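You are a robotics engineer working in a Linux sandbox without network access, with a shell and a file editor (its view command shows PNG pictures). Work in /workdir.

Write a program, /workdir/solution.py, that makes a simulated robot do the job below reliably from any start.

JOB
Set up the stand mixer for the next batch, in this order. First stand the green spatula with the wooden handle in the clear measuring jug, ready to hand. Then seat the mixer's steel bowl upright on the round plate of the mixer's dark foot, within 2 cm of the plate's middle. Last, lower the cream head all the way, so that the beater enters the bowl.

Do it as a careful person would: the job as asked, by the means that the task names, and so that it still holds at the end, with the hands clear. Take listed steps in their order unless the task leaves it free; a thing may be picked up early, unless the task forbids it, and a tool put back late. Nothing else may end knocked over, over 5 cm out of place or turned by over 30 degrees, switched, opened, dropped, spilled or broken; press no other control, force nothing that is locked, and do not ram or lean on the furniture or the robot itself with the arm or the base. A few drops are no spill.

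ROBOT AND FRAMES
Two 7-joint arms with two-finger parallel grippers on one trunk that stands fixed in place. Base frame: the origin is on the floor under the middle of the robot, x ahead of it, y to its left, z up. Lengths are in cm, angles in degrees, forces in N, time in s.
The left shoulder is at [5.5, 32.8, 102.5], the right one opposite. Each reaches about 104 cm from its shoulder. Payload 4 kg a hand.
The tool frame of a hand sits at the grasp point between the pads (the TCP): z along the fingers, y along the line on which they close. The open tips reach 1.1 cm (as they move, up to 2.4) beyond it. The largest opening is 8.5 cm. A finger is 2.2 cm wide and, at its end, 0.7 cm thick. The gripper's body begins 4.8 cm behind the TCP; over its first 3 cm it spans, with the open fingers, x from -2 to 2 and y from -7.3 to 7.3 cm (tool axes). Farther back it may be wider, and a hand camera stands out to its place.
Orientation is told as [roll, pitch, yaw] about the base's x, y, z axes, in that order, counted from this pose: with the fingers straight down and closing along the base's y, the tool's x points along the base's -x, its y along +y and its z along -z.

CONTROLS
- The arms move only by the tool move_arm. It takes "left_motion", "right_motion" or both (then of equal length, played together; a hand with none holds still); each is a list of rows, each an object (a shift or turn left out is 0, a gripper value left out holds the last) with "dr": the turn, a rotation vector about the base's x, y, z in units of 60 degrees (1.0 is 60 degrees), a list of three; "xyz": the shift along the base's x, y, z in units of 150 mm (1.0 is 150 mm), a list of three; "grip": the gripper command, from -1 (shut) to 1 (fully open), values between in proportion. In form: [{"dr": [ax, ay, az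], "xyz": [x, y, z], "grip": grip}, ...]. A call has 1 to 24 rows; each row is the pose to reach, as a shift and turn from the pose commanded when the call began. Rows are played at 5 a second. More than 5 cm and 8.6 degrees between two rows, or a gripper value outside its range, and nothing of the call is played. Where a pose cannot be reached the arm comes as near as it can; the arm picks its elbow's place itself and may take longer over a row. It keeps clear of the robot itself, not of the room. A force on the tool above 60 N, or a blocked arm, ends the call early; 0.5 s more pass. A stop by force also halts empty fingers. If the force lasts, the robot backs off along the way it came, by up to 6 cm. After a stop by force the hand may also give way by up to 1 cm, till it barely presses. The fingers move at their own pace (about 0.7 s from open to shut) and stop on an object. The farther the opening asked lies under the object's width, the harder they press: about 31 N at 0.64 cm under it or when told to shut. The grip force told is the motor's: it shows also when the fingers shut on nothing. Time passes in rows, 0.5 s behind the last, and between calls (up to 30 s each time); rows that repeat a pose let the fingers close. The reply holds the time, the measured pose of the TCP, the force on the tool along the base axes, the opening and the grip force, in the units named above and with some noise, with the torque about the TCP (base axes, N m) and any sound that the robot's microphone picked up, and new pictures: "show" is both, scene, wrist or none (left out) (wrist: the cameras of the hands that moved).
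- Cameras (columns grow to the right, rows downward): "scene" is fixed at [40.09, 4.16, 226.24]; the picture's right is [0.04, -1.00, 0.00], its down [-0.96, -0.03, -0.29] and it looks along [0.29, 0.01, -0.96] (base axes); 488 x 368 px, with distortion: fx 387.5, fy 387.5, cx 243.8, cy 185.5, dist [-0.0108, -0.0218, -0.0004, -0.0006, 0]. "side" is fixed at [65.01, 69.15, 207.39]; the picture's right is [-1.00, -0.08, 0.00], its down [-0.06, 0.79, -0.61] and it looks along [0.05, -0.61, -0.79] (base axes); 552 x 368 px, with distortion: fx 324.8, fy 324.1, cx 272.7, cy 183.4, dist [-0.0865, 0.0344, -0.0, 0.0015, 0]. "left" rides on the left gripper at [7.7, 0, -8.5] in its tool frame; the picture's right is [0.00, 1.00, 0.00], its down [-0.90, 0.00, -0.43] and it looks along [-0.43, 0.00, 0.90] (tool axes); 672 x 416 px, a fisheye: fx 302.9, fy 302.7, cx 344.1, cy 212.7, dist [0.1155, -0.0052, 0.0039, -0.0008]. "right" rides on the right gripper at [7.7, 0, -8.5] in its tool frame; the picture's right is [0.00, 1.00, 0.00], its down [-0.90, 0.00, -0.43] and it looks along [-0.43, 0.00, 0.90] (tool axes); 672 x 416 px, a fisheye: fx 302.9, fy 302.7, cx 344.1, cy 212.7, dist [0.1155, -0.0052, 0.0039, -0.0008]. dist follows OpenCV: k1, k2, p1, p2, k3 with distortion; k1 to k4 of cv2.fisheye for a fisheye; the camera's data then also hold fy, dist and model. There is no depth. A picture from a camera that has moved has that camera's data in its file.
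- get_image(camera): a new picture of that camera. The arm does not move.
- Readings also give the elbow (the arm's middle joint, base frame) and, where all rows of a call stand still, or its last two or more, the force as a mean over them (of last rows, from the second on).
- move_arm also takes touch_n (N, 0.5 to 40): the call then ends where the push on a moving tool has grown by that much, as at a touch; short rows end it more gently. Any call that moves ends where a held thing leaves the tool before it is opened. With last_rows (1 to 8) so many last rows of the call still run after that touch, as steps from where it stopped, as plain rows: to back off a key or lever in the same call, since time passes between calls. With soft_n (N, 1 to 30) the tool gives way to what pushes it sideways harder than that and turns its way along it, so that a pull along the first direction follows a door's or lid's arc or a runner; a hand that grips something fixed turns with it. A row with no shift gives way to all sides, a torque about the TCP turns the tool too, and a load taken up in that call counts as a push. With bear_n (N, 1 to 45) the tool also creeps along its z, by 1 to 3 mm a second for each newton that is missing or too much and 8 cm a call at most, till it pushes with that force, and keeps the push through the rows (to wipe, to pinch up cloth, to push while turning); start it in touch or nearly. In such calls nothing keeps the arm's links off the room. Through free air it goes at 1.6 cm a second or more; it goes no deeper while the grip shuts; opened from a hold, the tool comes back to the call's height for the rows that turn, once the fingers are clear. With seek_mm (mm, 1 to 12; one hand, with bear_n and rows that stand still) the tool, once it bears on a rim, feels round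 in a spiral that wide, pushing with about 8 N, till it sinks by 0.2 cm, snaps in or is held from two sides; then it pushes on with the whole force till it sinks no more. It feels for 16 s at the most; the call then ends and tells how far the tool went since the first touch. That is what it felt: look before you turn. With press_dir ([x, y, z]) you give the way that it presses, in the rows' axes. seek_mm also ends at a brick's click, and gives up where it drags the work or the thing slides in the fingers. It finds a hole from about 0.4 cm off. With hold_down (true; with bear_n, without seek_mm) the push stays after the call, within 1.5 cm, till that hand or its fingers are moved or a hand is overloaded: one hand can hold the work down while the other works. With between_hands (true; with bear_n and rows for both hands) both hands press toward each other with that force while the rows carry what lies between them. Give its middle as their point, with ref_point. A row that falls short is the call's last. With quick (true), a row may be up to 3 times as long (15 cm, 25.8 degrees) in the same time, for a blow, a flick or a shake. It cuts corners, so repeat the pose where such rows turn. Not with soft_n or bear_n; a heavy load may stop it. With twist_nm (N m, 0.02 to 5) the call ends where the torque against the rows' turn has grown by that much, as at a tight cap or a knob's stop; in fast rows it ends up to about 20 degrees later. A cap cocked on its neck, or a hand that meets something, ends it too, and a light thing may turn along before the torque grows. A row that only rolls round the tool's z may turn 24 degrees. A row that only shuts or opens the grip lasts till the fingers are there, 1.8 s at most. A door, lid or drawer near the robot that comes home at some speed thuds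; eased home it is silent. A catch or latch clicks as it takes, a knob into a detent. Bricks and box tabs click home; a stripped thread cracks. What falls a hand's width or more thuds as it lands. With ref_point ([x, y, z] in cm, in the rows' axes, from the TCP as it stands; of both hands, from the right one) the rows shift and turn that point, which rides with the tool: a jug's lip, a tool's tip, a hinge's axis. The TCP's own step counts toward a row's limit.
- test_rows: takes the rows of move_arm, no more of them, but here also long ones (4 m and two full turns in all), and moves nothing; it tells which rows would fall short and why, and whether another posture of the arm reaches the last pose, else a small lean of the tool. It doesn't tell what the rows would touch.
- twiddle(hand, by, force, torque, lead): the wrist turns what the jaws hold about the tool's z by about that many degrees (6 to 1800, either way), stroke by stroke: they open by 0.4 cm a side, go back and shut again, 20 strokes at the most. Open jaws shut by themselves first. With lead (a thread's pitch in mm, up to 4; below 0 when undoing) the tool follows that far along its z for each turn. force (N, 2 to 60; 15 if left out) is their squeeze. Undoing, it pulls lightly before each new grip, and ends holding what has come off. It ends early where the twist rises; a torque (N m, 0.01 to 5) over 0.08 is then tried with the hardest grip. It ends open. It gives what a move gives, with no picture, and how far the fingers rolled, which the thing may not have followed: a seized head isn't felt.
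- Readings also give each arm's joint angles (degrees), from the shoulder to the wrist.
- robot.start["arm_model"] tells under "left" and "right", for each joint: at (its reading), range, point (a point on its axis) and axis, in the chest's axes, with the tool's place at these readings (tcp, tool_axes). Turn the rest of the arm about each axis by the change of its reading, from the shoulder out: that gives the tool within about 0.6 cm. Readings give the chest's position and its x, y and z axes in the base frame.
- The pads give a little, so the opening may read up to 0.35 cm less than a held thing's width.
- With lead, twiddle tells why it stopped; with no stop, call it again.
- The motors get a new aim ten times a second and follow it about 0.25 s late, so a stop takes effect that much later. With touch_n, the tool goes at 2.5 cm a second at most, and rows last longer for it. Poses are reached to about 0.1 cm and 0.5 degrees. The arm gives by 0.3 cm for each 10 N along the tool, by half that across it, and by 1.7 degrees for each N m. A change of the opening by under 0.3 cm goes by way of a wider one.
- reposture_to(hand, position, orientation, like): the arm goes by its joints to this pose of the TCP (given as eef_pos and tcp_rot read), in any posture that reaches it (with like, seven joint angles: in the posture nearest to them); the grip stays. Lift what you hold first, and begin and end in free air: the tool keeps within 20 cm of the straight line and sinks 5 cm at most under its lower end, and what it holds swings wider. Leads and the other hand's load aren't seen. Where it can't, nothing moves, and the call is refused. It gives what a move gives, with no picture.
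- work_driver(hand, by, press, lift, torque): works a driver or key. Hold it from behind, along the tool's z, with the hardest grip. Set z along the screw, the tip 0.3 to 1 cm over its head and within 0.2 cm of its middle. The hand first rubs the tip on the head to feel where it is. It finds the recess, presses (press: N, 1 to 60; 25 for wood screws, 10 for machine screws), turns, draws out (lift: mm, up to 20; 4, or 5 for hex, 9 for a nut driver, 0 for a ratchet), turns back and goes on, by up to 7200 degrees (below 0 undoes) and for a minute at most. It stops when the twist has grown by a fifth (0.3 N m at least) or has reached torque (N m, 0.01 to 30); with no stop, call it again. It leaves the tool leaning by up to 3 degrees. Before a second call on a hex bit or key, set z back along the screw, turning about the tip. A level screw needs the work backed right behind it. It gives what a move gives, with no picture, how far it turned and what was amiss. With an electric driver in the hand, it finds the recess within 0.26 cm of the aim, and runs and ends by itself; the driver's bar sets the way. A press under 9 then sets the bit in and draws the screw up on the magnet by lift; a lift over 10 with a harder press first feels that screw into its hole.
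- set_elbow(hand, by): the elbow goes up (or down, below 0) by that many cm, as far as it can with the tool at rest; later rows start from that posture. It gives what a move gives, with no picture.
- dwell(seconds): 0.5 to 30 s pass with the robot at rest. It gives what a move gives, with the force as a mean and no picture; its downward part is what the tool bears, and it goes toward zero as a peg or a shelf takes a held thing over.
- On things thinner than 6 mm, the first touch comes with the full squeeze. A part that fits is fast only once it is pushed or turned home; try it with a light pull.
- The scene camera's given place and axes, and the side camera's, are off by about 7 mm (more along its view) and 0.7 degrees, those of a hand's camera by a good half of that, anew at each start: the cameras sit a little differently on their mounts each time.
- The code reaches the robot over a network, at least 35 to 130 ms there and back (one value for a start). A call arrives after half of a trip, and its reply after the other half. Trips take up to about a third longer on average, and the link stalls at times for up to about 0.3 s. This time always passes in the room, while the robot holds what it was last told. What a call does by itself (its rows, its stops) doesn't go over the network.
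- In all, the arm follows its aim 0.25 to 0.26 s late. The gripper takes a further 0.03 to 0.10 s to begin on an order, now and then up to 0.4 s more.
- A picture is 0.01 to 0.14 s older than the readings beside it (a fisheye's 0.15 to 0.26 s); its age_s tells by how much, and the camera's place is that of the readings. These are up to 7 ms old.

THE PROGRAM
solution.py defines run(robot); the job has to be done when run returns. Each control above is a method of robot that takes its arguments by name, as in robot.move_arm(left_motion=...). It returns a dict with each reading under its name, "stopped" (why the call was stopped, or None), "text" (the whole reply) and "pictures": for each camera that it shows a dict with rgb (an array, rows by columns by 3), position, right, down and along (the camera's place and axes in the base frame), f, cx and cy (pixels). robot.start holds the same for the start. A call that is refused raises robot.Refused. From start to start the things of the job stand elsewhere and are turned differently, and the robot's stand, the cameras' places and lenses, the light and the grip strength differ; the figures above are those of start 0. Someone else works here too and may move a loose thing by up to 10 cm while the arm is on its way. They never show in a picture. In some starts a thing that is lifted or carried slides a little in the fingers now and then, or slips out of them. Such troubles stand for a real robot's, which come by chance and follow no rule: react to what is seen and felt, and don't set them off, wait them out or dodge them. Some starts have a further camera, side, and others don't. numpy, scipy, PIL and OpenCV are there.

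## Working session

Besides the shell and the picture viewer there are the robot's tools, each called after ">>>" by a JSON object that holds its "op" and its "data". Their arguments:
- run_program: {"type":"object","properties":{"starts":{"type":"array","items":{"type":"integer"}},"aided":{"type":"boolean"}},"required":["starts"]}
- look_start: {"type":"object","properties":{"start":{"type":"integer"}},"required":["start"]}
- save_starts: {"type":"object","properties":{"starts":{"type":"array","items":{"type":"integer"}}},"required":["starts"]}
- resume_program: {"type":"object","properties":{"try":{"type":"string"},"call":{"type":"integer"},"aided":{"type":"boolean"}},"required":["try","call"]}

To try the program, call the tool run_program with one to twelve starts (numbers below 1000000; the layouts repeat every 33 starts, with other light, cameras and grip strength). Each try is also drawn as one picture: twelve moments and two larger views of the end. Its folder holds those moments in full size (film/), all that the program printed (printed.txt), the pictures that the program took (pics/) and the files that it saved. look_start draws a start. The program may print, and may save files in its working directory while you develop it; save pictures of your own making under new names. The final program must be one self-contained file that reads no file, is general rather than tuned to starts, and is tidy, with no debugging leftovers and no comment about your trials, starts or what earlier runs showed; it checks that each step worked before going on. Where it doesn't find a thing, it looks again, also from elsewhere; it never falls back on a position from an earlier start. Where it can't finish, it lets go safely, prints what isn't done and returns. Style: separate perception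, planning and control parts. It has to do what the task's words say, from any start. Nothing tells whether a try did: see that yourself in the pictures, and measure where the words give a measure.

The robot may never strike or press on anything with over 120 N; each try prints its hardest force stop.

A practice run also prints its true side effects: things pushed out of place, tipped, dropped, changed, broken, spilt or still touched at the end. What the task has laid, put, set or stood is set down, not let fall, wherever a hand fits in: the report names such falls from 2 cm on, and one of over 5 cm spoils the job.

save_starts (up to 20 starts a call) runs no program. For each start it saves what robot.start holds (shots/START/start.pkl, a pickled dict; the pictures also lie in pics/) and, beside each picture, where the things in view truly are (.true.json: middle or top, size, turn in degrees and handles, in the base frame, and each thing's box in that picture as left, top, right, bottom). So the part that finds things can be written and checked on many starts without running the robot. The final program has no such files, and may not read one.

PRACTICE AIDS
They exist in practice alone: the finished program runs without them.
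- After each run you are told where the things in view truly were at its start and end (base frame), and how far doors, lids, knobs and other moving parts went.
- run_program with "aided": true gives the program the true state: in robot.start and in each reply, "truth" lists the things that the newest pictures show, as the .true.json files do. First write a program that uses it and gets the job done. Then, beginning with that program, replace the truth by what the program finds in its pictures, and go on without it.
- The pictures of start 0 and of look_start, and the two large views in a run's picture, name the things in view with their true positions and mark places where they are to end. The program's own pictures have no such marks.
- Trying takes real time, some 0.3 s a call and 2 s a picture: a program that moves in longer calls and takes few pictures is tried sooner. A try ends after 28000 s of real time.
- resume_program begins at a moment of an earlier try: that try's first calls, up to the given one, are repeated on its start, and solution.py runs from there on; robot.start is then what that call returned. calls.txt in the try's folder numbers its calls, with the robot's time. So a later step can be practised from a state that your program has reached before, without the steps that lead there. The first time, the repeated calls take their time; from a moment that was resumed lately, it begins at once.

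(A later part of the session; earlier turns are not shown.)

```bash
cd /workdir; cat src/30_models.py src/32_view.py
```

```text
# ======================================================================================
# Perception: how the things look
# ======================================================================================

AROUND = unit(np.array([side for side in itertools.product((-1, 0, 1), repeat=3) if any(side)]))


class Body:
    """A convex piece of a thing, whose silhouette shows as an edge of the given look."""

    def __init__(self, points, look, clear=False, pose=np.eye(4)):
        self.look, self.clear, self.window = look, clear, None
        self.points = carry(pose, points[ConvexHull(points).vertices])
        sides = AROUND @ pose[:3, :3].T
        self.planes = np.c_[sides, -(self.points @ sides.T).max(0)]

    def curve(self, eye):
        """The silhouette seen from `eye`, counterclockwise."""
        towards = unit(self.points - eye)
        ahead = towards.mean(0)
        seen = towards @ frame(eye, ahead, np.roll(ahead, 1) * [1, -1, 1] + 0.01)[:3, :3]
        if seen[:, 2].min() < 0.05:
            return self.points[:0]
        order = ConvexHull(seen[:, :2] / seen[:, 2:]).vertices[::-1]
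        return self.points[np.r_[order, order[0]]]

    def blocks(self, eye, points):
        """Whether the piece stands between the eye and each of the points."""
        at_eye = self.planes[:, :3] @ eye + self.planes[:, 3] + 0.45
        at_point = points @ self.planes[:, :3].T + self.planes[:, 3] + 0.45
        crossing = at_eye / (at_eye - at_point + 1e-9)
        enters = np.where(at_eye > 0, np.where(at_point < 0, crossing, 2), 0).max(1)
        leaves = np.where((at_eye <= 0) & (at_point > 0), crossing, 1).min(1)
        return enters < leaves


@dataclass
class Ring:
    """A level circle on a thing; with `window`, it shows only through that other ring."""
    radius: float
    height: float
    look: str
    window: object = None
    clear = True

    def curve(self, eye):
        return circle(self.radius, self.height)

    def lets_see(self, eye, points):
        part = (self.height - points[:, 2:]) / (eye[2] - points[:, 2:])
        return (eye[2] > self.height) & (norm((points + (eye - points) * part)[:, :2]) < self.radius - 0.3)


def rounded(corners, radius):
    """Points on a solid that is grown by `radius` from the given corners."""
    return (np.array(corners, float)[:, None] + radius * AROUND).reshape(-1, 3)


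def prism(profile, half_width):
    """The corners of a solid with this (x, z) profile."""
    return [(x, y, z) for x, z in profile for y in (-half_width, half_width)]


def slab(outline, half_thickness):
    """The corners of a flat piece with this (x, half width) outline."""
    return np.array([(x, side * y, z) for x, y in outline for side in (-1, 1)
                     for z in (-half_thickness, half_thickness)])


def revolved(profile, count=32):
    return np.vstack([circle(radius, height, count) for radius, height in profile])


@cache
def mixer_model(head_angle):
    corners = [(x, y, 0) for x in (-7.05, 20.8) for y in (-9.1, 9.1)]
    foot = np.vstack([revolved([(2.6, 0.2), (3.2, 1.0), (3.2, 2.4), (2.8, 3.3), (1.8, 3.7)], 16) + corner
                      for corner in corners])
    column = rounded(prism([(13.75, 2), (21.2, 2), (21.2, 21.9), (13.75, 21.9)], 4.4), 1.0)
    housing = rounded(prism([(1.4, 1), (-26.6, 1), (-26.6, 6.3), (-21.2, 10.85), (1.4, 10.85)], 5.2), 1.0)
    hub = revolved([(4.25, -2.3), (4.25, -0.1)], 24) - EX * 20.65
    bar = rounded([BAR - EY * BAR_HALF, BAR + EY * BAR_HALF], 0.5)
    head = head_pose(np.eye(4), head_angle)
    return [Body(foot, "dark"), Body(column, "dark"), Ring(PLATE_RADIUS, PLATE_TOP, "bright"),
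            Body(housing, "cream", pose=head), Body(hub, "dark", pose=head), Body(bar, "dark", pose=head)]


HEAD_PIECES = slice(3, None)
RIM = Ring(BOWL_RADIUS, BOWL_HEIGHT, "line")
MODELS = {
    "mixer": mixer_model(HEAD_RAISED),
    "bowl": [RIM, Ring(4.4, 1.1, "line", RIM),
             Body(revolved([(4.5, 0.1), (6.8, 2.3), (8.35, 4.3), (9.3, 7.0), (9.8, 10), (BOWL_RADIUS, BOWL_HEIGHT)]),
                  "step")],
    "jug": [Ring(JUG_RING, JUG_FLOOR, "thread"), Ring(JUG_RADIUS, JUG_HEIGHT, "faint"),
            Body(revolved([(4.6, 0.1), (JUG_RADIUS, JUG_HEIGHT)]), "faint", clear=True)],
    "spatula": [Body(slab([(3.0, 1.1), (4.4, 2.0), (6.4, 2.6), (12.5, 2.7), (13.3, 1.6)], 0.2), "green", True),
                Body(slab([(-13.4, 0.3), (-13.0, 0.7), (-12, 0.9), (2.9, 0.7)], 0.35), "brown", True)],
    "bag": [Body(np.array(prism([(-6.8, 0), (6.8, 0), (6.8, 29.6), (-6.8, 29.6)], 12.8)), "brown")],
}


def finger_pieces(opening):
    """Convex pieces, in the tool frame, that cover the fingers as the hand's camera sees them."""
    half, tip = opening / 2, finger_reach(opening)
    pad = [(half, tip), (half + 0.8, tip), (half + 1.5, tip - 3), (half, tip - 4.5)]
    links = [(half + 0.2, tip - 4.6), (half + 2.6, tip - 4.9), (half / 2 + 4, -7), (half / 2 + 4, -9.5), (0.6, -9.5)]
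    pieces = [np.array([(x * depth, side * y, z) for y, z in outline for x in (-1, 1)])
              for outline, depth in ((pad, 1.1), (links, 1.6)) for side in (-1, 1)]
    return pieces + [np.array([(x, y, z) for x in (-2, 2) for y in (-4, 4) for z in (-6.4, -9)])]


# ======================================================================================
# Perception: pictures
# ======================================================================================

def sample(image, pixels):
    """The image's values at a two-dimensional array of pixel places."""
    pixels = pixels.astype(np.float32)
    return cv2.remap(image, pixels[..., 0], pixels[..., 1], cv2.INTER_LINEAR, borderMode=cv2.BORDER_REPLICATE)


class View:
    """One picture, with its camera's data and a mask of the pixels that the robot doesn't hide."""

    def __init__(self, camera, picture, arm_balls, opening=None):
        self.camera, self.picture = camera, picture
        self.nominal = frame(np.array(picture["position"]), np.array(picture["along"]), np.array(picture["right"]))
        rgb = np.asarray(picture["rgb"], np.float32)
        red, green, blue = np.moveaxis(np.log(cv2.GaussianBlur(rgb, (0, 0), 0.9) + 12), -1, 0)
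        over_red, over_blue = green - red, green - blue
        over_red, over_blue = over_red - np.median(over_red), over_blue - np.median(over_blue)
        self.light = np.log(cv2.GaussianBlur(rgb.mean(-1), (0, 0), 0.6) + 12)
        self.green = np.clip(np.minimum(over_red, over_blue), 0, 0.35)
        self.brown = np.clip(np.minimum(-1.5 * over_red, over_blue), 0, 0.4)
        self.yellow = np.clip(over_blue - over_red / 2, -0.2, 0.3)
        self.colourful = np.maximum(np.abs(over_red), np.abs(over_blue))
        self.free = self.unhidden(arm_balls, opening)

    def project(self, local):
        """Pixels for points in the camera's frame."""
        data = self.picture
        k, (x, y, z) = data["dist"], np.moveaxis(local, -1, 0)
        if data["model"] == "fisheye":
            r = np.hypot(x, y) + 1e-9
            t = np.minimum(np.arctan2(r, z), 1.5)
            scale = t * np.polyval([k[3], k[2], k[1], k[0], 1], t * t) / r
            x, y = x * scale, y * scale
        else:
            x, y = x / np.maximum(z, 1), y / np.maximum(z, 1)
            r2 = np.minimum(x * x + y * y, 1.6)
            scale = np.polyval([k[4], k[1], k[0], 1], r2)
            x, y = (x * scale + 2 * k[2] * x * y + k[3] * (r2 + 2 * x * x),
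                    y * scale + 2 * k[3] * x * y + k[2] * (r2 + 2 * y * y))
        return np.stack([data["f"] * x + data["cx"], data["fy"] * y + data["cy"]], -1)

    def unhidden(self, arm_balls, opening):
        hidden = np.zeros(self.light.shape, np.uint8)
        pieces = [carry(inv(self.nominal), rounded([ball[:3]], ball[3])) for ball in arm_balls]
        pieces = [piece for piece in pieces if piece[:, 2].min() > 1]
        if opening is not None:
            to_camera = inv(shift(LENS) @ about(EY, -LENS_TILT) @ about(EZ, np.pi / 2))
            pieces += [carry(to_camera, np.vstack([piece, (piece + np.roll(piece, 2, 0)) / 2]))
                       for piece in finger_pieces(opening)]
        for piece in pieces:
            cv2.fillConvexPoly(hidden, cv2.convexHull(self.project(piece).clip(-3000, 3000).astype(np.int32)), 1)
        hidden = cv2.dilate(hidden, np.ones((3, 3) if opening is None else (17, 17), np.uint8))
        if opening is not None:
            column, row = np.meshgrid(*map(np.arange, hidden.shape[::-1]))
            hidden[np.hypot(column - self.picture["cx"], row - self.picture["cy"]) > 1.2 * self.picture["f"]] = 1
        return np.pad(1.0 - hidden[2:-2, 2:-2], 2).astype(np.float32)

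    @cached_property
    def dark(self):
        """From -1 to 1: how much each pixel looks like the mixer's dark parts."""
        return np.clip((np.median(self.light[self.free > 0]) - 0.42 - self.light) / 0.2, -1, 1)

    def strength(self, look, pixels):
        """How much each step along each row of pixels, from inside to outside, looks like that edge."""
        def rise(image):
            profile = sample(image, pixels)
            return np.roll(profile, -1, 1) - np.roll(profile, 1, 1)

        def crest():
            profile = sample(self.light, pixels)
            return 2 * profile - np.roll(profile, -2, 1) - np.roll(profile, 2, 1)
        contrast = {
            "dark": lambda: rise(self.light) / 0.15,
            "bright": lambda: -rise(self.light) / 0.15,
            "step": lambda: np.abs(rise(self.light)) / 0.08,
            "cream": lambda: np.hypot(rise(self.light), 3 * rise(self.yellow)) / 0.12,
            "green": lambda: -rise(self.green) / 0.08,
            "brown": lambda: -rise(self.brown) / 0.08,
            "line": lambda: np.hypot(rise(self.light), crest()) / 0.1,
            "thread": lambda: np.abs(crest()) / 0.08,
            "faint": lambda: np.hypot(rise(self.light), 0.7 * crest()) / 0.04,
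        }[look]()
        return np.maximum(contrast, 0)


@dataclass
class Edges:
    """Points of a thing's outline in one view, and the edges found across the outline there."""
    camera: str
    slopes: np.ndarray      # pixels that a point goes outward, by the thing's pose and the camera's
    offsets: np.ndarray     # pixels from each point to its edge
    weights: np.ndarray
    scale: np.ndarray       # pixels in a centimetre
    support: np.ndarray     # how much more of an edge there is at each point than beside it
    part: np.ndarray
    points: np.ndarray


def outline(view, eye, pose, model, blockers):
    """The thing's visible outline: points and directions in its own frame, and their pieces' numbers."""
    local_eye, found = carry(inv(pose), origin(eye)), []
    spacing = max(0.4, 3 * norm(local_eye) / view.picture["f"])
    for number, piece in enumerate(model):
        curve = piece.curve(local_eye)
        if len(curve) < 2:
            continue
        run = np.r_[0, np.cumsum(norm(np.diff(curve, axis=0)))]
        at = np.arange(spacing / 2, run[-1], spacing)
        index = np.searchsorted(run, at) - 1
        along = unit(curve[index + 1] - curve[index])
        points = curve[index] + along * (at - run[index])[:, None]
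        seen = np.ones(len(points), bool)
        if piece.window:
            seen = piece.window.lets_see(local_eye, points)
        others = [] if piece.window else [(pose, other) for other in model if other is not piece]
        for place, other in others + blockers:
            if not other.clear:
                seen &= ~other.blocks(carry(inv(place), origin(eye)), carry(inv(place) @ pose, points))
        found.append(np.c_[points, along, np.full(len(points), number)][seen])
    found = np.vstack(found + [np.empty((0, 7))])
    return found[:, :3], found[:, 3:6], found[:, 6].astype(int)


def find_edges(view, eye, pose, model, blockers, reach):
    """Look for the thing's edges within about `reach` cm of where this pose puts them."""
    points, along, part = outline(view, eye, pose, model, blockers)
    relative = inv(eye) @ pose
    local = carry(relative, points)
    pixels = view.project(local)
    seen = (sample(view.free, pixels[None])[0] > 0.5) & (local[:, 2] > 2) if len(points) else np.zeros(0, bool)
    if seen.sum() < 6:
        return None
    points, along, part, local, pixels = (values[seen] for values in (points, along, part, local, pixels))
    jacobian = np.stack([view.project(local + 0.01 * axis) - pixels for axis in np.eye(3)], -1) / 0.01
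    tangent = unit((jacobian @ (along @ relative[:3, :3].T)[..., None])[..., 0])
    normal = tangent[:, ::-1] * [-1, 1]
    outward = (normal[:, None] @ jacobian)[:, 0]
    own = outward @ relative[:3, :3]
    slopes = np.c_[own, np.cross(points, own), -outward, -np.cross(local, outward)]

    scale = view.picture["f"] / norm(local)
    width = np.maximum(reach * scale, 1.5)
    steps = np.arange(-int(2 * width.max()) - 9, int(2 * width.max()) + 10)
    rows = pixels[:, None] + steps[:, None] * normal[:, None]
    strength = np.zeros(rows.shape[:2])
    for number in np.unique(part):
        here = part == number
        strength[here] = np.mean([view.strength(model[number].look, rows[here] + aside * tangent[here, None])
                                  for aside in (-1, 0, 1)], 0)
    strength[:, :2] = strength[:, -2:] = 0
    strength *= sample(view.free, rows)
    before, after = np.roll(strength, 1, 1), np.roll(strength, -1, 1)
    peaks = np.where((strength >= before) & (strength > after), strength ** 2 / (1 + strength ** 2), 0)
    best = (peaks * np.exp(-0.5 * (steps / width[:, None]) ** 2)).argmax(1)
    at = np.arange(len(best)), best
    offsets = steps[best] + 0.5 * (after - before)[at] / (2 * strength - before - after + 1e-6)[at]

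    near = np.maximum(1.3, 0.15 * scale)[:, None]
    on, *beside = ((peaks * np.exp(-0.5 * ((steps - centre * near) / near) ** 2)).max(1) for centre in (0, -4, 4))
    return Edges(view.camera, slopes, offsets.clip(steps[0], steps[-1]), peaks[at], scale,
                 on - np.mean(beside, 0), part, points)


# ======================================================================================
# Perception: what is believed
# ======================================================================================

CAMERAS = ("scene", "side") + HANDS
SLOTS = {name: slice(6 * i, 6 * i + 6) for i, name in enumerate(CAMERAS + tuple(MODELS))}
LOOSE = np.array([4, 4, 0.1, 0.2 * DEG, 0.2 * DEG, 15 * DEG])
NUDGED = np.array([0.15, 0.15, 0, 0, 0, 0.2 * DEG])
DRIFT = np.array([0.03] * 3 + [0.03 * DEG] * 3)


@dataclass
class Belief:
    """The poses of the things and the errors of the cameras' mounts, with their joint covariance."""
    poses: dict
    covariance: np.ndarray
    head_angle: float = HEAD_RAISED

    @classmethod
    def initial(cls):
        fixed, riding = [0.6, 0.6, 1.4] + [0.6 * DEG] * 3, [0.35, 0.35, 0.8] + [0.4 * DEG] * 3
        spreads = np.concatenate([fixed, fixed, riding, riding] + [LOOSE] * len(MODELS))
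        return cls({camera: np.eye(4) for camera in CAMERAS}, np.diag(spreads ** 2))

    def eye(self, view):
        return view.nominal @ self.poses[view.camera]

    def model(self, name):
        return mixer_model(self.head_angle) if name == "mixer" else MODELS.get(name, [])

    def placing(self, name, pose, spread=LOOSE, pivot=None):
        """The belief with this thing put anew, loose by `spread` in its own frame or the pivot's."""
        lever = np.eye(4) if pivot is None else inv(pose) @ pivot
        turn = lever[:3, :3]
        mapping = np.block([[turn, np.cross(origin(lever), turn.T).T], [np.zeros((3, 3)), turn]])
        covariance, slot = self.covariance.copy(), SLOTS[name]
        covariance[slot], covariance[:, slot] = 0, 0
        covariance[slot, slot] = mapping @ np.diag(np.square(spread)) @ mapping.T
        return replace(self, poses={**self.poses, name: pose}, covariance=covariance)

    def loosened(self, name):
        """The belief with a little more play for this thing and the cameras, so that it never sets hard."""
        play = np.zeros(len(self.covariance))
        play[:6 * len(CAMERAS)], play[SLOTS[name]] = np.tile(DRIFT, len(CAMERAS)), NUDGED
        return replace(self, covariance=self.covariance + np.diag(play ** 2))

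    def without(self, name):
        return replace(self, poses={key: pose for key, pose in self.poses.items() if key != name})

    def blockers(self, name):
        return [(pose, piece) for other, pose in self.poses.items() if other != name
                for piece in self.model(other) if not piece.clear]

    def sees(self, name, view, points):
        """The pixels of these points of the named thing, and whether each is in plain view."""
        eye = self.eye(view)
        local = (points - origin(eye)) @ eye[:3, :3]
        pixels = view.project(local)
        seen = (sample(view.free, pixels) > 0.5) & (local[..., 2] > 2)
        for pose, piece in self.blockers(name):
            seen[seen] = ~piece.blocks(carry(inv(pose), origin(eye)), carry(inv(pose), points[seen]))
        return pixels, seen

    def edges(self, name, views, reach):
        found = [find_edges(view, self.eye(view), self.poses[name], self.model(name), self.blockers(name), reach)
                 for view in views]
        return [edges for edges in found if edges]

    def support(self, name, views):
        """From about 0 to 1: how well the views' edges bear out the thing's outline. Near views count most."""
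        found = self.edges(name, views, 0.2)
        weights = [min(len(edges.scale) / 60, 1) * np.median(edges.scale).clip(1, 8) for edges in found]
        return np.dot(weights, [edges.support.mean() for edges in found]) / (sum(weights) + 1)

    def fitted(self, name, views, reaches=(1.6, 1.0, 0.6, 0.3, 0.2)):
        """The belief after drawing the thing's outline onto the edges of the views."""
        prior, state, now = inv(self.covariance), np.zeros(len(self.covariance)), self
        for reach in reaches:
            rows, offsets, weights, scales = [np.empty((0, len(state)))], [[]], [[]], [[]]
            for edges in now.edges(name, views, reach):
                row = np.zeros((len(edges.slopes), len(state)))
                row[:, SLOTS[name]], row[:, SLOTS[edges.camera]] = edges.slopes[:, :6], edges.slopes[:, 6:]
                error = np.hypot(0.6, (0.05 + 0.25 * reach) * edges.scale)
                rows.append(row)
                offsets.append(edges.offsets)
                weights.append(edges.weights * min(1, 40 / len(row)) / error ** 2)
                scales.append(np.maximum(0.5 * reach * edges.scale, 1))
            rows, offsets, weights, scales = map(np.concatenate, (rows, offsets, weights, scales))
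            step = np.zeros_like(state)
            for widening in (3, 1.5, 1):
                robust = weights / (1 + ((offsets - rows @ step) / (scales * widening)) ** 2)
                information = prior + rows.T @ (rows * robust[:, None])
                step = np.linalg.solve(information, rows.T @ (robust * offsets) - prior @ state)
            state = state + step
            now = Belief({key: pose @ shift(state[SLOTS[key]][:3]) @ spin(state[SLOTS[key]][3:])
                          for key, pose in self.poses.items()}, inv(information), self.head_angle)
        return now
```

```bash
cd /workdir; cat src/34_search.py src/40_kinematics.py
```

```text
# ======================================================================================
# Perception: searching
# ======================================================================================

@dataclass
class Patch:
    """A rectangle of places on the worktop, on which pictures are laid out flat."""
    low: np.ndarray
    high: np.ndarray
    step: float
    border: float       # the maps reach this much farther than the places

    def places(self, height=0.0, padded=False):
        pad = self.pad if padded else 0
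        x, y = (low + self.step * np.arange(-pad, int((high - low) / self.step) + pad)
                for low, high in zip(self.low[:2], self.high[:2]))
        return vec(x[:, None], y, WORKTOP + height)

    @property
    def pad(self):
        return int(self.border / self.step) + 1

    def flatten(self, belief, name, view, image, height):
        """The image as it lies at this height, and where that level is in plain view."""
        eye, places = belief.eye(view), self.places(height, padded=True)
        stride = max(1, int(1.3 / self.step))
        seen = np.kron(belief.sees(name, view, places[::stride, ::stride])[1], np.ones((stride, stride), np.float32))
        return sample(image, view.project((places - origin(eye)) @ eye[:3, :3])), seen[:len(places), :places.shape[1]]

    def offset(self, padded, point):
        """For each place, the map's value at that offset from it."""
        i, j = self.pad + np.round(point[:2] / self.step).astype(int)
        return padded[i:len(padded) + i - 2 * self.pad, j:padded.shape[1] + j - 2 * self.pad]

    def peaks(self, score, count, radius=3.0):
        """Indices of the best local maxima."""
        top = np.argwhere((score == ndimage.maximum_filter(score, int(2 * radius / self.step) + 1)) & (score > 0))
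        return [tuple(index) for index in top[np.argsort(-score[tuple(top.T)])[:count]]]


def frame_points(low, high, height, spacing=4.0):
    """Points along the sides of a level rectangle."""
    corners = np.array([low, (high[0], low[1]), high, (low[0], high[1]), low], float)
    points = np.vstack([np.linspace(a, b, max(int(norm(b - a) / spacing), 1), endpoint=False)
                        for a, b in zip(corners, corners[1:])])
    return vec(*points.T, height)


def greenness(view):
    return np.clip(view.green / 0.1 - 1, -1, 1)


def brownness(view):
    return np.clip(view.brown / 0.12 - 1, -1, 1)


def darkness(view):
    return view.dark


# Points of a thing, the colour that they should have (or lack, with a weight below 0), and a weight.
PATTERNS = {
    "mixer": [(frame_points((-8.5, -10), (21, 10), 3), darkness, 1.0),
              (frame_points((-13.5, -15), (27, 15), 1), darkness, -1.0),
              (frame_points((-2, -2), (2, 2), 3), darkness, -0.15),
              (frame_points((15, -2), (19, 2), 14), darkness, 0.2),
              (frame_points((15, -3), (21, 3), 33), darkness, -0.3),
              (frame_points((7, -3), (13, 3), 43), darkness, -0.3)],
    "bag": [(frame_points((-5.5, -11.5), (5.5, 11.5), height), brownness, 0.5) for height in (2, 28)]
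           + [(frame_points((-10, -16), (10, 16), height), brownness, -0.15) for height in (2, 28)],
}


def pattern_votes(belief, name, views, low, high, count):
    """Poses at which the views show the thing's pattern of colours, the best first, with their scores."""
    patch = Patch(low, high, 1.25, 32)
    maps = {}
    for points, colour, _ in PATTERNS[name]:
        if (colour, points[0, 2]) not in maps:
            flats = [patch.flatten(belief, name, view, colour(view), points[0, 2]) for view in views]
            seen = sum(seen for _, seen in flats)
            maps[colour, points[0, 2]] = ((sum(flat * seen for flat, seen in flats) - 0.2 * (seen == 0))
                                          / np.maximum(seen, 1)).astype(np.float32)
    yaws = np.arange(0, 360, 6) * DEG
    scores = np.array([sum(weight / len(points) * sum(patch.offset(maps[colour, points[0, 2]], point)
                                                      for point in carry(about(EZ, yaw), points))
                           for points, colour, weight in PATTERNS[name]) for yaw in yaws])
    scores /= sum(abs(weight) for _, _, weight in PATTERNS[name])
    places, score = patch.places(), scores.max(0)
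    score[norm(places[..., :2]) < 38] = 0
    return [(shift(places[at]) @ about(EZ, yaws[scores[(slice(None), *at)].argmax()]), score[at])
            for at in patch.peaks(score, count)]


BLADE_MIDDLE = EX * 9
SPATULA_PATTERN = [(frame_points((6, -1.5), (12, 1.5), 0, 2), greenness, 1.0),
                   (frame_points((1, -4.5), (15.5, 4.5), 0, 5), greenness, -0.5),
                   (vec(np.arange(-12, 2.5, 2), 0, 0), brownness, 0.8),
                   (frame_points((-15.5, -2.8), (1, 2.8), 0, 5), brownness, -0.3)]


def spatula_match(belief, views, poses):
    """From -1 to 1 for each pose: how well the views show the spatula's colours there."""
    total = 0
    for points, colour, weight in SPATULA_PATTERN:
        sights = [belief.sees("spatula", view, carry(poses, points)) for view in views]
        shown = sum(sample(colour(view), pixels) * seen for view, (pixels, seen) in zip(views, sights))
        total = total + weight * (shown / (sum(seen for _, seen in sights) + 0.3)).mean(1)
    return total / sum(abs(weight) for _, _, weight in SPATULA_PATTERN)


def spatula_votes(belief, name, views, low, high, count):
    """Poses of the spatula, lying or leaning, with its blade at the greenest spots; the best first."""
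    patch, heights = Patch(low, high, 1.3, 0), [SPATULA_MID] + ([2.5, 4.5, 7, 10] if len(views) > 1 else [])
    green = []
    for height in heights:
        flats = [patch.flatten(belief, name, view, greenness(view), height) for view in views]
        mean = sum((flat + 0.7) * seen for flat, seen in flats) / (sum(seen for _, seen in flats) + 1)
        green.append(ndimage.uniform_filter(mean, 3))
    green, votes = np.array(green), []
    for at in patch.peaks(green.max(0), count + 2, 5):
        place = patch.places(heights[green[(slice(None), *at)].argmax()], padded=True)[at]
        x, y, yaw = grid(*[np.arange(-2, 2.1, 1)] * 2, np.arange(0, 360, 6) * DEG)
        flat = standing(place[0] + x, place[1] + y, yaw, SPATULA_MID) @ shift(-BLADE_MIDDLE)
        yaw, dip, move = grid(np.arange(0, 360, 8) * DEG, np.radians([-10, 0, 10, 22, 35, 48, 60, 70]), np.arange(7))
        moves = np.r_[np.zeros((1, 3)), np.eye(3), -np.eye(3)] * 1.3
        free = shift(place + moves[move]) @ about(EZ, yaw) @ about(EY, dip) @ shift(-BLADE_MIDDLE)
        free = free[carry(free, np.outer([-1, 1], SPATULA_TIP))[..., 2].min(1) > WORKTOP - 1]
        for poses, handicap in ((flat, 0), (free, 0.05))[:len(heights)]:
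            match = spatula_match(belief, views, poses) - handicap
            votes.append((poses[match.argmax()], match.max()))
    return sorted(votes, key=lambda vote: -vote[1])[:count]


def ring_map(patch, belief, name, view, ring):
    """For each place, how clearly the view shows this ring of a thing that stands there."""
    blur = 0.4 * patch.step * view.picture["f"] / norm(origin(view.nominal) - (patch.low + patch.high) / 2)
    flat, seen = patch.flatten(belief, name, view, cv2.GaussianBlur(view.light, (0, 0), max(blur, 0.1)), ring.height)
    dx, dy, dxx, dxy, dyy = (ndimage.gaussian_filter(flat, 1.0, order)
                             for order in ((1, 0), (0, 1), (2, 0), (1, 1), (0, 2)))
    slope = 0 if ring.look == "thread" else 0.7
    energy = slope * (dx * dx + dy * dy) + dxx * dxx + dyy * dyy
    floor = 0.5 * cv2.GaussianBlur(energy, (0, 0), 1.5 / patch.step) + 0.006 ** 2
    crossing = []
    for c, s, _ in heading(np.arange(12) * 15 * DEG):
        power = slope * (c * dx + s * dy) ** 2 + (c * c * dxx + 2 * c * s * dxy + s * s * dyy) ** 2
        crossing.append(power / (power + floor) * seen)
    total = 0
    for step in range(48):
        sector = (step + 1) // 2
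        point = heading(step * 7.5 * DEG) * ring.radius
        total = total + patch.offset(crossing[sector % 12], point) - patch.offset(crossing[(sector + 6) % 12], point)
    return total / 48


def ring_votes(belief, name, views, low, high, count, height=0.0):
    """Poses at which the views show the rings of the bowl or the jug, the best first, with their scores."""
    patch = Patch(low, high, 0.3 if name == "jug" else 0.5, 11)
    rings = [replace(piece, height=piece.height + height) for piece in MODELS[name] if isinstance(piece, Ring)]
    places, score = patch.places(height), 0
    for view in views:
        first, second = (ring_map(patch, belief, name, view, ring) for ring in rings)
        here = ndimage.maximum_filter(first + 0.7 * ndimage.maximum_filter(second, 3), 3)
        score = score + np.maximum(here, 0) ** 2
    score = np.sqrt(score)
    for other, radius in (("bowl", 13), ("mixer", 14)):
        if other != name and other in belief.poses and not height:
            score[apart(places, origin(belief.poses[other])) < radius] = 0
    score[norm(places[..., :2]) < 38] = 0
    return [(shift(places[at]), score[at]) for at in patch.peaks(score, count)]


def front_edge(belief, views):
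    """The worktop's front edge: the clearest long line that has the things behind it."""
    things = np.array([origin(belief.poses[name]) for name in ("mixer", "bowl", "jug") if name in belief.poses])
    middle = things[0]
    patch = Patch(middle - 90, middle + 90, 0.6, 0)
    flats = [patch.flatten(belief, "", view, view.light, 0) for view in views]
    slopes = [(*(ndimage.gaussian_filter(flat, 1.2, order) for order in ((1, 0), (0, 1))), seen)
              for flat, seen in flats]
    corner, best = patch.places(padded=True)[0, 0], (-np.inf, None)
    for yaw in bearing(middle) + np.arange(-60, 61, 1.5) * DEG:
        across, along = heading(yaw), heading(yaw + np.pi / 2)
        depths = np.arange(36, max((things @ across).min() - 4, 37), 0.6)
        line = depths[:, None, None] * across + (middle @ along + np.arange(-55, 56, 2))[:, None] * along
        cells = (line - corner)[..., 1::-1] / patch.step
        score = 0
        for dx, dy, seen in slopes:
            step, cross = (sample((dx * v[0] + dy * v[1]).astype(np.float32), cells) for v in (across, along))
            clear = (np.tanh(np.abs(step) / 0.03) - np.tanh(np.abs(cross) / 0.03)) * sample(seen, cells)
            score = score + ndimage.maximum_filter1d(clear.mean(1), 3)
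        if score.max() > best[0]:
            best = score.max(), standing(*(across * depths[score.argmax()])[:2], yaw)
    return best[1]


# ======================================================================================
# Planning: the arms and the room
# ======================================================================================

OPEN = 8.5
WRIST = vec(0, 0, -31)
LENS = vec(7.7, 0, -8.5)
LENS_TILT = 25.5 * DEG


def finger_reach(opening):
    """How far the fingertips stand out beyond the TCP."""
    return 2.4 - 1.3 * (opening / OPEN) ** 2


def hand_balls(opening):
    """Balls (x, y, z, radius) that cover the pads, and the rest of the hand, in the tool frame."""
    half, tip = opening / 2, finger_reach(opening)
    pads = [(x, side * (half + 0.35), tip - back, 0.6)
            for side in (-1, 1) for x in (-0.6, 0.6) for back in (0.55, 2.0, 3.2)]
    body = [(0, 0, -8.8, 2.8), (0, 0, -12, 4.2), (0, 0, -16.5, 4.2), (0, 0, -21, 4.2), (0, 0, -26, 4.8),
            (-4.2, 0, -10.5, 3.1), (8, 0, -10, 2.4), (5.3, 0, -11.5, 1.7)]
    for side in (-1, 1):
        body += [(0, side * (half + 1.3), tip - 5.0, 1.6), (0, side * (half / 2 + 3.4), -6.9, 1.9),
                 (0, side * 4.9, -9.8, 2.1), (5.6, side * 2.6, -16, 2.8)]
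    return np.array(pads), np.array(body)


class Arm:
    """The kinematics of one arm, for many postures at a time."""

    LINK_RADII = np.array([5.5, 5.5, 5.5, 6.5, 5.5, 5.0, 4.5, 5.5])

    def __init__(self, start, hand):
        model = start["arm_model"][hand]
        chest, axes = np.array(start["chest position"]), np.array(start["chest axes"])
        self.hand = hand
        self.reading = np.radians(model["at"])
        self.low, self.high = np.radians(model["range"]).T.copy()
        self.low[3] = 12 * DEG      # a straight elbow leaves nothing for corrections
        self.points = chest + np.array(model["point"]) @ axes
        self.axes = unit(np.array(model["axis"]) @ axes)
        self.cross = np.array([np.cross(np.eye(3), axis) for axis in self.axes])
        tool_axes = np.array(model["tool_axes"]) @ axes
        self.tool = frame(chest + np.array(model["tcp"]) @ axes, tool_axes[2], tool_axes[0])
        self.shoulder = self.points[1] * [1, 1, 0] + EZ * chest[2]

    def forward(self, q):
        """Tool poses, and a point on each joint's axis with that axis."""
        turn, move = np.tile(np.eye(3), (len(q), 1, 1)), np.zeros((len(q), 3))
        points, axes = np.empty((2, len(q), 7, 3))
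        for i, cross in enumerate(self.cross):
            angle = (q[:, i] - self.reading[i])[:, None, None]
            points[:, i], axes[:, i] = turn @ self.points[i] + move, turn @ self.axes[i]
            turn = turn @ (np.eye(3) + np.sin(angle) * cross + (1 - np.cos(angle)) * (cross @ cross))
            move = points[:, i] - turn @ self.points[i]
        chain = shift(move)
        chain[:, :3, :3] = turn
        return chain @ self.tool, points, axes

    def solve(self, q, goal, rounds):
        """Least-motion steps toward the goal, as the robot's controller takes them.

        Returns the postures and whether each has arrived."""
        for done in range(rounds + 1):
            tool, points, axes = self.forward(q)
            move, rotvec = difference(tool, goal)
            error = np.concatenate([move / 100, rotvec * 0.3], 1)
            if done == rounds:
                return q, norm(error) < 1.5e-3
            columns = np.concatenate([np.cross(axes, origin(tool)[:, None] - points) / 100, axes * 0.3], 2)
            gram = np.swapaxes(columns, 1, 2) @ columns + 5e-5 * np.eye(6)
            step = (columns @ np.linalg.solve(gram, error[..., None]))[..., 0]
            step /= np.maximum(1, 2 * np.abs(step).max(1, keepdims=True))
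            q = np.clip(q + step, self.low + 4 * DEG, self.high - 4 * DEG)

    @cached_property
    def samples(self):
        """Random postures with the elbow up and the hand in front, and their tool poses."""
        q = np.random.default_rng(0).uniform(self.low + 10 * DEG, self.high - 10 * DEG, (120000, 7))
        q = q[(np.abs(q[:, 0]) < 140 * DEG) & (np.abs(q[:, 1]) < 80 * DEG)]
        tool, points, _ = self.forward(q)
        usual = ((points[:, 3, 2] > self.shoulder[2] + 10) & (points[:, 5, 2] > WORKTOP + 12)
                 & (points[:, 5, 0] > -10) & (tool[:, 2, 2] < 0.4))
        return q[usual], tool[usual]

    def seeds(self, goals, count):
        """For each goal, the sampled postures whose tool poses are nearest to it."""
        def key(tool):
            return np.c_[carry(tool, WRIST) / 25, tool[:, :3, 2], tool[:, :3, 0] / 2]
        q, tool = self.samples
        return q[cKDTree(key(tool)).query(key(goals), count)[1]]

    def reaches(self, tool):
        return np.abs(norm(carry(tool, WRIST) - self.shoulder) - 50) < 23

    def slack(self, q):
        return np.minimum(q - self.low, self.high - q).min(-1)

    def links(self, points):
        """Centres of balls along the upper arm and the forearm."""
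        part = np.array([0.25, 0.5, 0.75, 1.0])[:, None]
        return np.concatenate([points[:, a, None] * (1 - part) + points[:, b, None] * part
                               for a, b in ((1, 3), (3, 5))], 1)

    def balls(self, q, opening):
        """Balls (x, y, z, radius) that cover the whole arm in one posture."""
        tool, points, _ = self.forward(q[None])
        hand = np.vstack(hand_balls(opening))
        centres = np.vstack([self.shoulder, self.links(points)[0], carry(tool[0], hand[:, :3])])
        return np.c_[centres, np.r_[6.5, self.LINK_RADII, hand[:, 3]]]


def box(pose, low, high, rounding=0.0):
    """The distance function of a box between two corners in a pose's frame."""
    low, high = np.array(low, float), np.array(high, float)
    back, half = shift(-(low + high) / 2) @ inv(pose), (high - low) / 2 - rounding

    def distance(points):
        out = np.abs(points @ back[:3, :3].T + back[:3, 3]) - half
        x, y, z = out[..., 0], out[..., 1], out[..., 2]
        outside = np.sqrt(np.maximum(x, 0) ** 2 + np.maximum(y, 0) ** 2 + np.maximum(z, 0) ** 2)
        return outside + np.minimum(np.maximum(np.maximum(x, y), z), 0) - rounding
    return distance


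def shell(pose, profile):
    """The distance function of a round wall whose profile is a line of (radius, height) points."""
    back, profile = inv(pose), np.array(profile, float)

    def distance(points):
        local = points @ back[:3, :3].T + back[:3, 3]
        r, z = np.hypot(local[..., 0], local[..., 1]), local[..., 2]
        gaps = []
        for (r0, z0), (dr, dz) in zip(profile, np.diff(profile, axis=0)):
            t = np.clip(((r - r0) * dr + (z - z0) * dz) / (dr * dr + dz * dz), 0, 1)
            gaps.append(np.hypot(r - r0 - t * dr, z - z0 - t * dz))
        return np.minimum.reduce(gaps)
    return distance


def cluster(balls):
    """The distance function of a set of balls."""
    centres, radii = balls[:, :3], balls[:, 3]

    def distance(points):
        square = (points ** 2).sum(-1)[..., None] - 2 * points @ centres.T + (centres ** 2).sum(-1)
        return (np.sqrt(np.maximum(square, 0)) - radii).min(-1)
    return distance


def placed(pose, balls):
    centres = carry(pose, balls[:, :3])
    return np.concatenate([centres, np.broadcast_to(balls[:, 3:], centres[..., :1].shape)], -1)


SPATULA_BALLS = np.array([(x, 0, 0, 1.0) for x in np.arange(-12.4, 4, 2.0)]
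                         + [(x, y, 0, 1.0) for x in (5, 7.5, 10, 12.4) for y in (-1.8, 1.8)])
BOWL_BALLS = np.array([(0, 0, 8.6, 8.6)] + [(*point, 0.8) for point in circle(9.3, 14.3, 16)[:-1]]
                      + [(12, y, z, 1.7) for y in (-2.5, 2.5) for z in (8, 11.5)])


def obstacles(scene, shoulders):
    """(name, distance function) for all that the arms have to keep clear of, each other aside."""
    found = [("worktop", lambda points: points[..., 2] - WORKTOP),
             ("mast", box(np.eye(4), (-32, -8, 80), (-2, 8, 150))),
             ("mast", box(np.eye(4), (-32, -12, 145), (6, 12, 185)))]
    extents = []
    if scene.mixer is not None:
        head = head_pose(scene.mixer, scene.head_angle)
        found += [("foot", box(scene.mixer, (-10.5, -12.3, -2), (24, 12.3, 4), 1)),
                  ("column", box(scene.mixer, (12.4, -5.6, 0), (22.5, 5.6, 23), 1)),
                  ("head", box(head, (-27.7, -6.3, 0), (2.7, 6.3, 11.9), 1.2)),
                  ("dial", box(head, (-8, -9, 3), (-2, -5, 8.5))),
                  ("hub", box(head, (-25, -4.5, -2.5), (-16, 4.5, 2), 2)),
                  ("beater", box(head, (-21, -5.8, -14), (-20, 5.8, -5.6), 0.5)),
                  ("beater", box(head, (-21, -2.5, -16.6), (-20, 2.5, 0), 0.5)),
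                  ("bar", box(head, (-30.8, -4.1, 5), (-27, 4.1, 6.2), 0.5))]
        extents.append(placed(scene.mixer, np.array([(0, 0, 0, 11), (12, 0, 0, 11), (24.5, 0, 0, 6)])))
    if scene.bowl is not None:
        found += [("bowl", shell(scene.bowl, [(0, 0.5), (4.5, 0.5), (9, 5.5), (BOWL_RADIUS, BOWL_HEIGHT)])),
                  ("bowl handle", box(scene.bowl, (9.5, -1.5, 6), (13.9, 1.5, 13.5), 0.5))]
        extents.append(placed(scene.bowl, np.array([(0, 0, 0, 10.0)])))
    if scene.jug is not None:
        handles = np.array([(*(heading(angle) * 9.6 + EZ * z), 1.9)
                            for angle in scene.jug_handles for z in (4, 8, 11.5)])
        found += [("jug", shell(scene.jug, [(0, 0), (4.6, 0), (JUG_RADIUS + 0.3, JUG_HEIGHT)])),
                  ("jug handle", cluster(placed(scene.jug, handles)))]
        extents.append(placed(scene.jug, np.array([(0, 0, 0, 6.0)])))
    elif scene.edge is not None:
        found.append(("unseen", box(scene.edge, (0, -300, -9), (300, 300, JUG_HEIGHT + 1))))
    if scene.spatula is not None:
        found += [("spatula", box(scene.spatula, (-SPATULA_HALF, -1, -0.7), (3.5, 1, 0.7))),
                  ("spatula", box(scene.spatula, (3.5, -2.7, -0.7), (SPATULA_HALF, 2.7, 0.7)))]
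        extents.append(placed(scene.spatula, SPATULA_BALLS))
    if scene.bag is not None:
        found += [("bag", box(scene.bag, (-8, -14, 0), (8, 14, 31))),
                  ("bag", box(scene.bag, (-9, -7, 28), (9, 7, 42)))]
        extents.append(placed(scene.bag, np.array([(0, 0, 0, 6.0)])))
    if scene.mixer is None or scene.edge is None:
        found.append(("unseen", lambda points: 52 - apart(points[..., None, :], shoulders).min(-1)))
    else:
        # Only the stretch of worktop that the things and the robot span is known to be free.
        local = placed(inv(scene.edge), np.vstack(extents))
        sides = carry(inv(scene.edge), shoulders)[:, 1]
        depth = max((local[:, 0] + local[:, 3]).max() + 2, 50)
        left = max((local[:, 1] + local[:, 3]).max() + 20, sides.max() + 36)
        right = min((local[:, 1] - local[:, 3]).min() - 20, sides.min() - 36)
        found += [("beyond", box(scene.edge, (depth, -300, -99), (300, 300, 300))),
                  ("beyond", box(scene.edge, (-18, left, -99), (300, 300, 300))),
                  ("beyond", box(scene.edge, (-18, -300, -99), (300, right, 300)))]
    return found


@dataclass
class Space:
    """The surroundings of one arm during a move, with the state of its hand."""
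    arm: Arm
    solids: list
    opening: float = OPEN
    load: np.ndarray = None     # balls in the tool frame; one set, or one for each candidate
    touching: tuple = ()        # names of solids that the pads and the load may come up to

    PAD_GAP, HAND_GAP, LINK_GAP = 0.1, 0.6, 2.0

    def hand_gaps(self, tool, pick=slice(None)):
        """For each tool pose, the free room at the pads, around the load and around the hand."""
        pads, body = hand_balls(self.opening)
        load = pads[:1] if self.load is None else self.load if self.load.ndim == 2 else self.load[pick]
        centres = np.concatenate([carry(tool, balls[..., :3]) for balls in (pads, load, body)], 1)
        first, second = len(pads), len(pads) + load.shape[-2]
        room = np.full(centres.shape[:2], 50.0)
        for name, distance in self.solids:
            part = slice(second if name in self.touching else 0, None)
            room[:, part] = np.minimum(room[:, part], distance(centres[:, part]))
        return np.c_[(room[:, :first] - pads[:, 3]).min(1) - self.PAD_GAP,
                     (room[:, first:second] - load[..., 3]).min(1) - self.PAD_GAP,
                     (room[:, second:] - body[:, 3]).min(1) - self.HAND_GAP]

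    def link_gap(self, points):
        """For each posture, the free room around the arm, which also stays over small clutter."""
        links = self.arm.links(points)
        room = np.minimum.reduce([links[..., 2] - WORKTOP] + [distance(links) for _, distance in self.solids])
        return np.minimum((room - Arm.LINK_RADII).min(1) - self.LINK_GAP,
                          links[:, 2:, 2].min(1) - (WORKTOP + 13))

    def gap(self, q):
        """For each posture, the least free room of the hand, its load and the arm."""
        tool, points, _ = self.arm.forward(q)
        carried = carry(tool, (hand_balls(self.opening)[1] if self.load is None else self.load)[:, :3])
        own = norm(carried[:, :, None] - self.arm.links(points)[:, None, :5]).min((1, 2)) - 10
        return np.minimum.reduce([self.hand_gaps(tool).min(1), self.link_gap(points), own])
```

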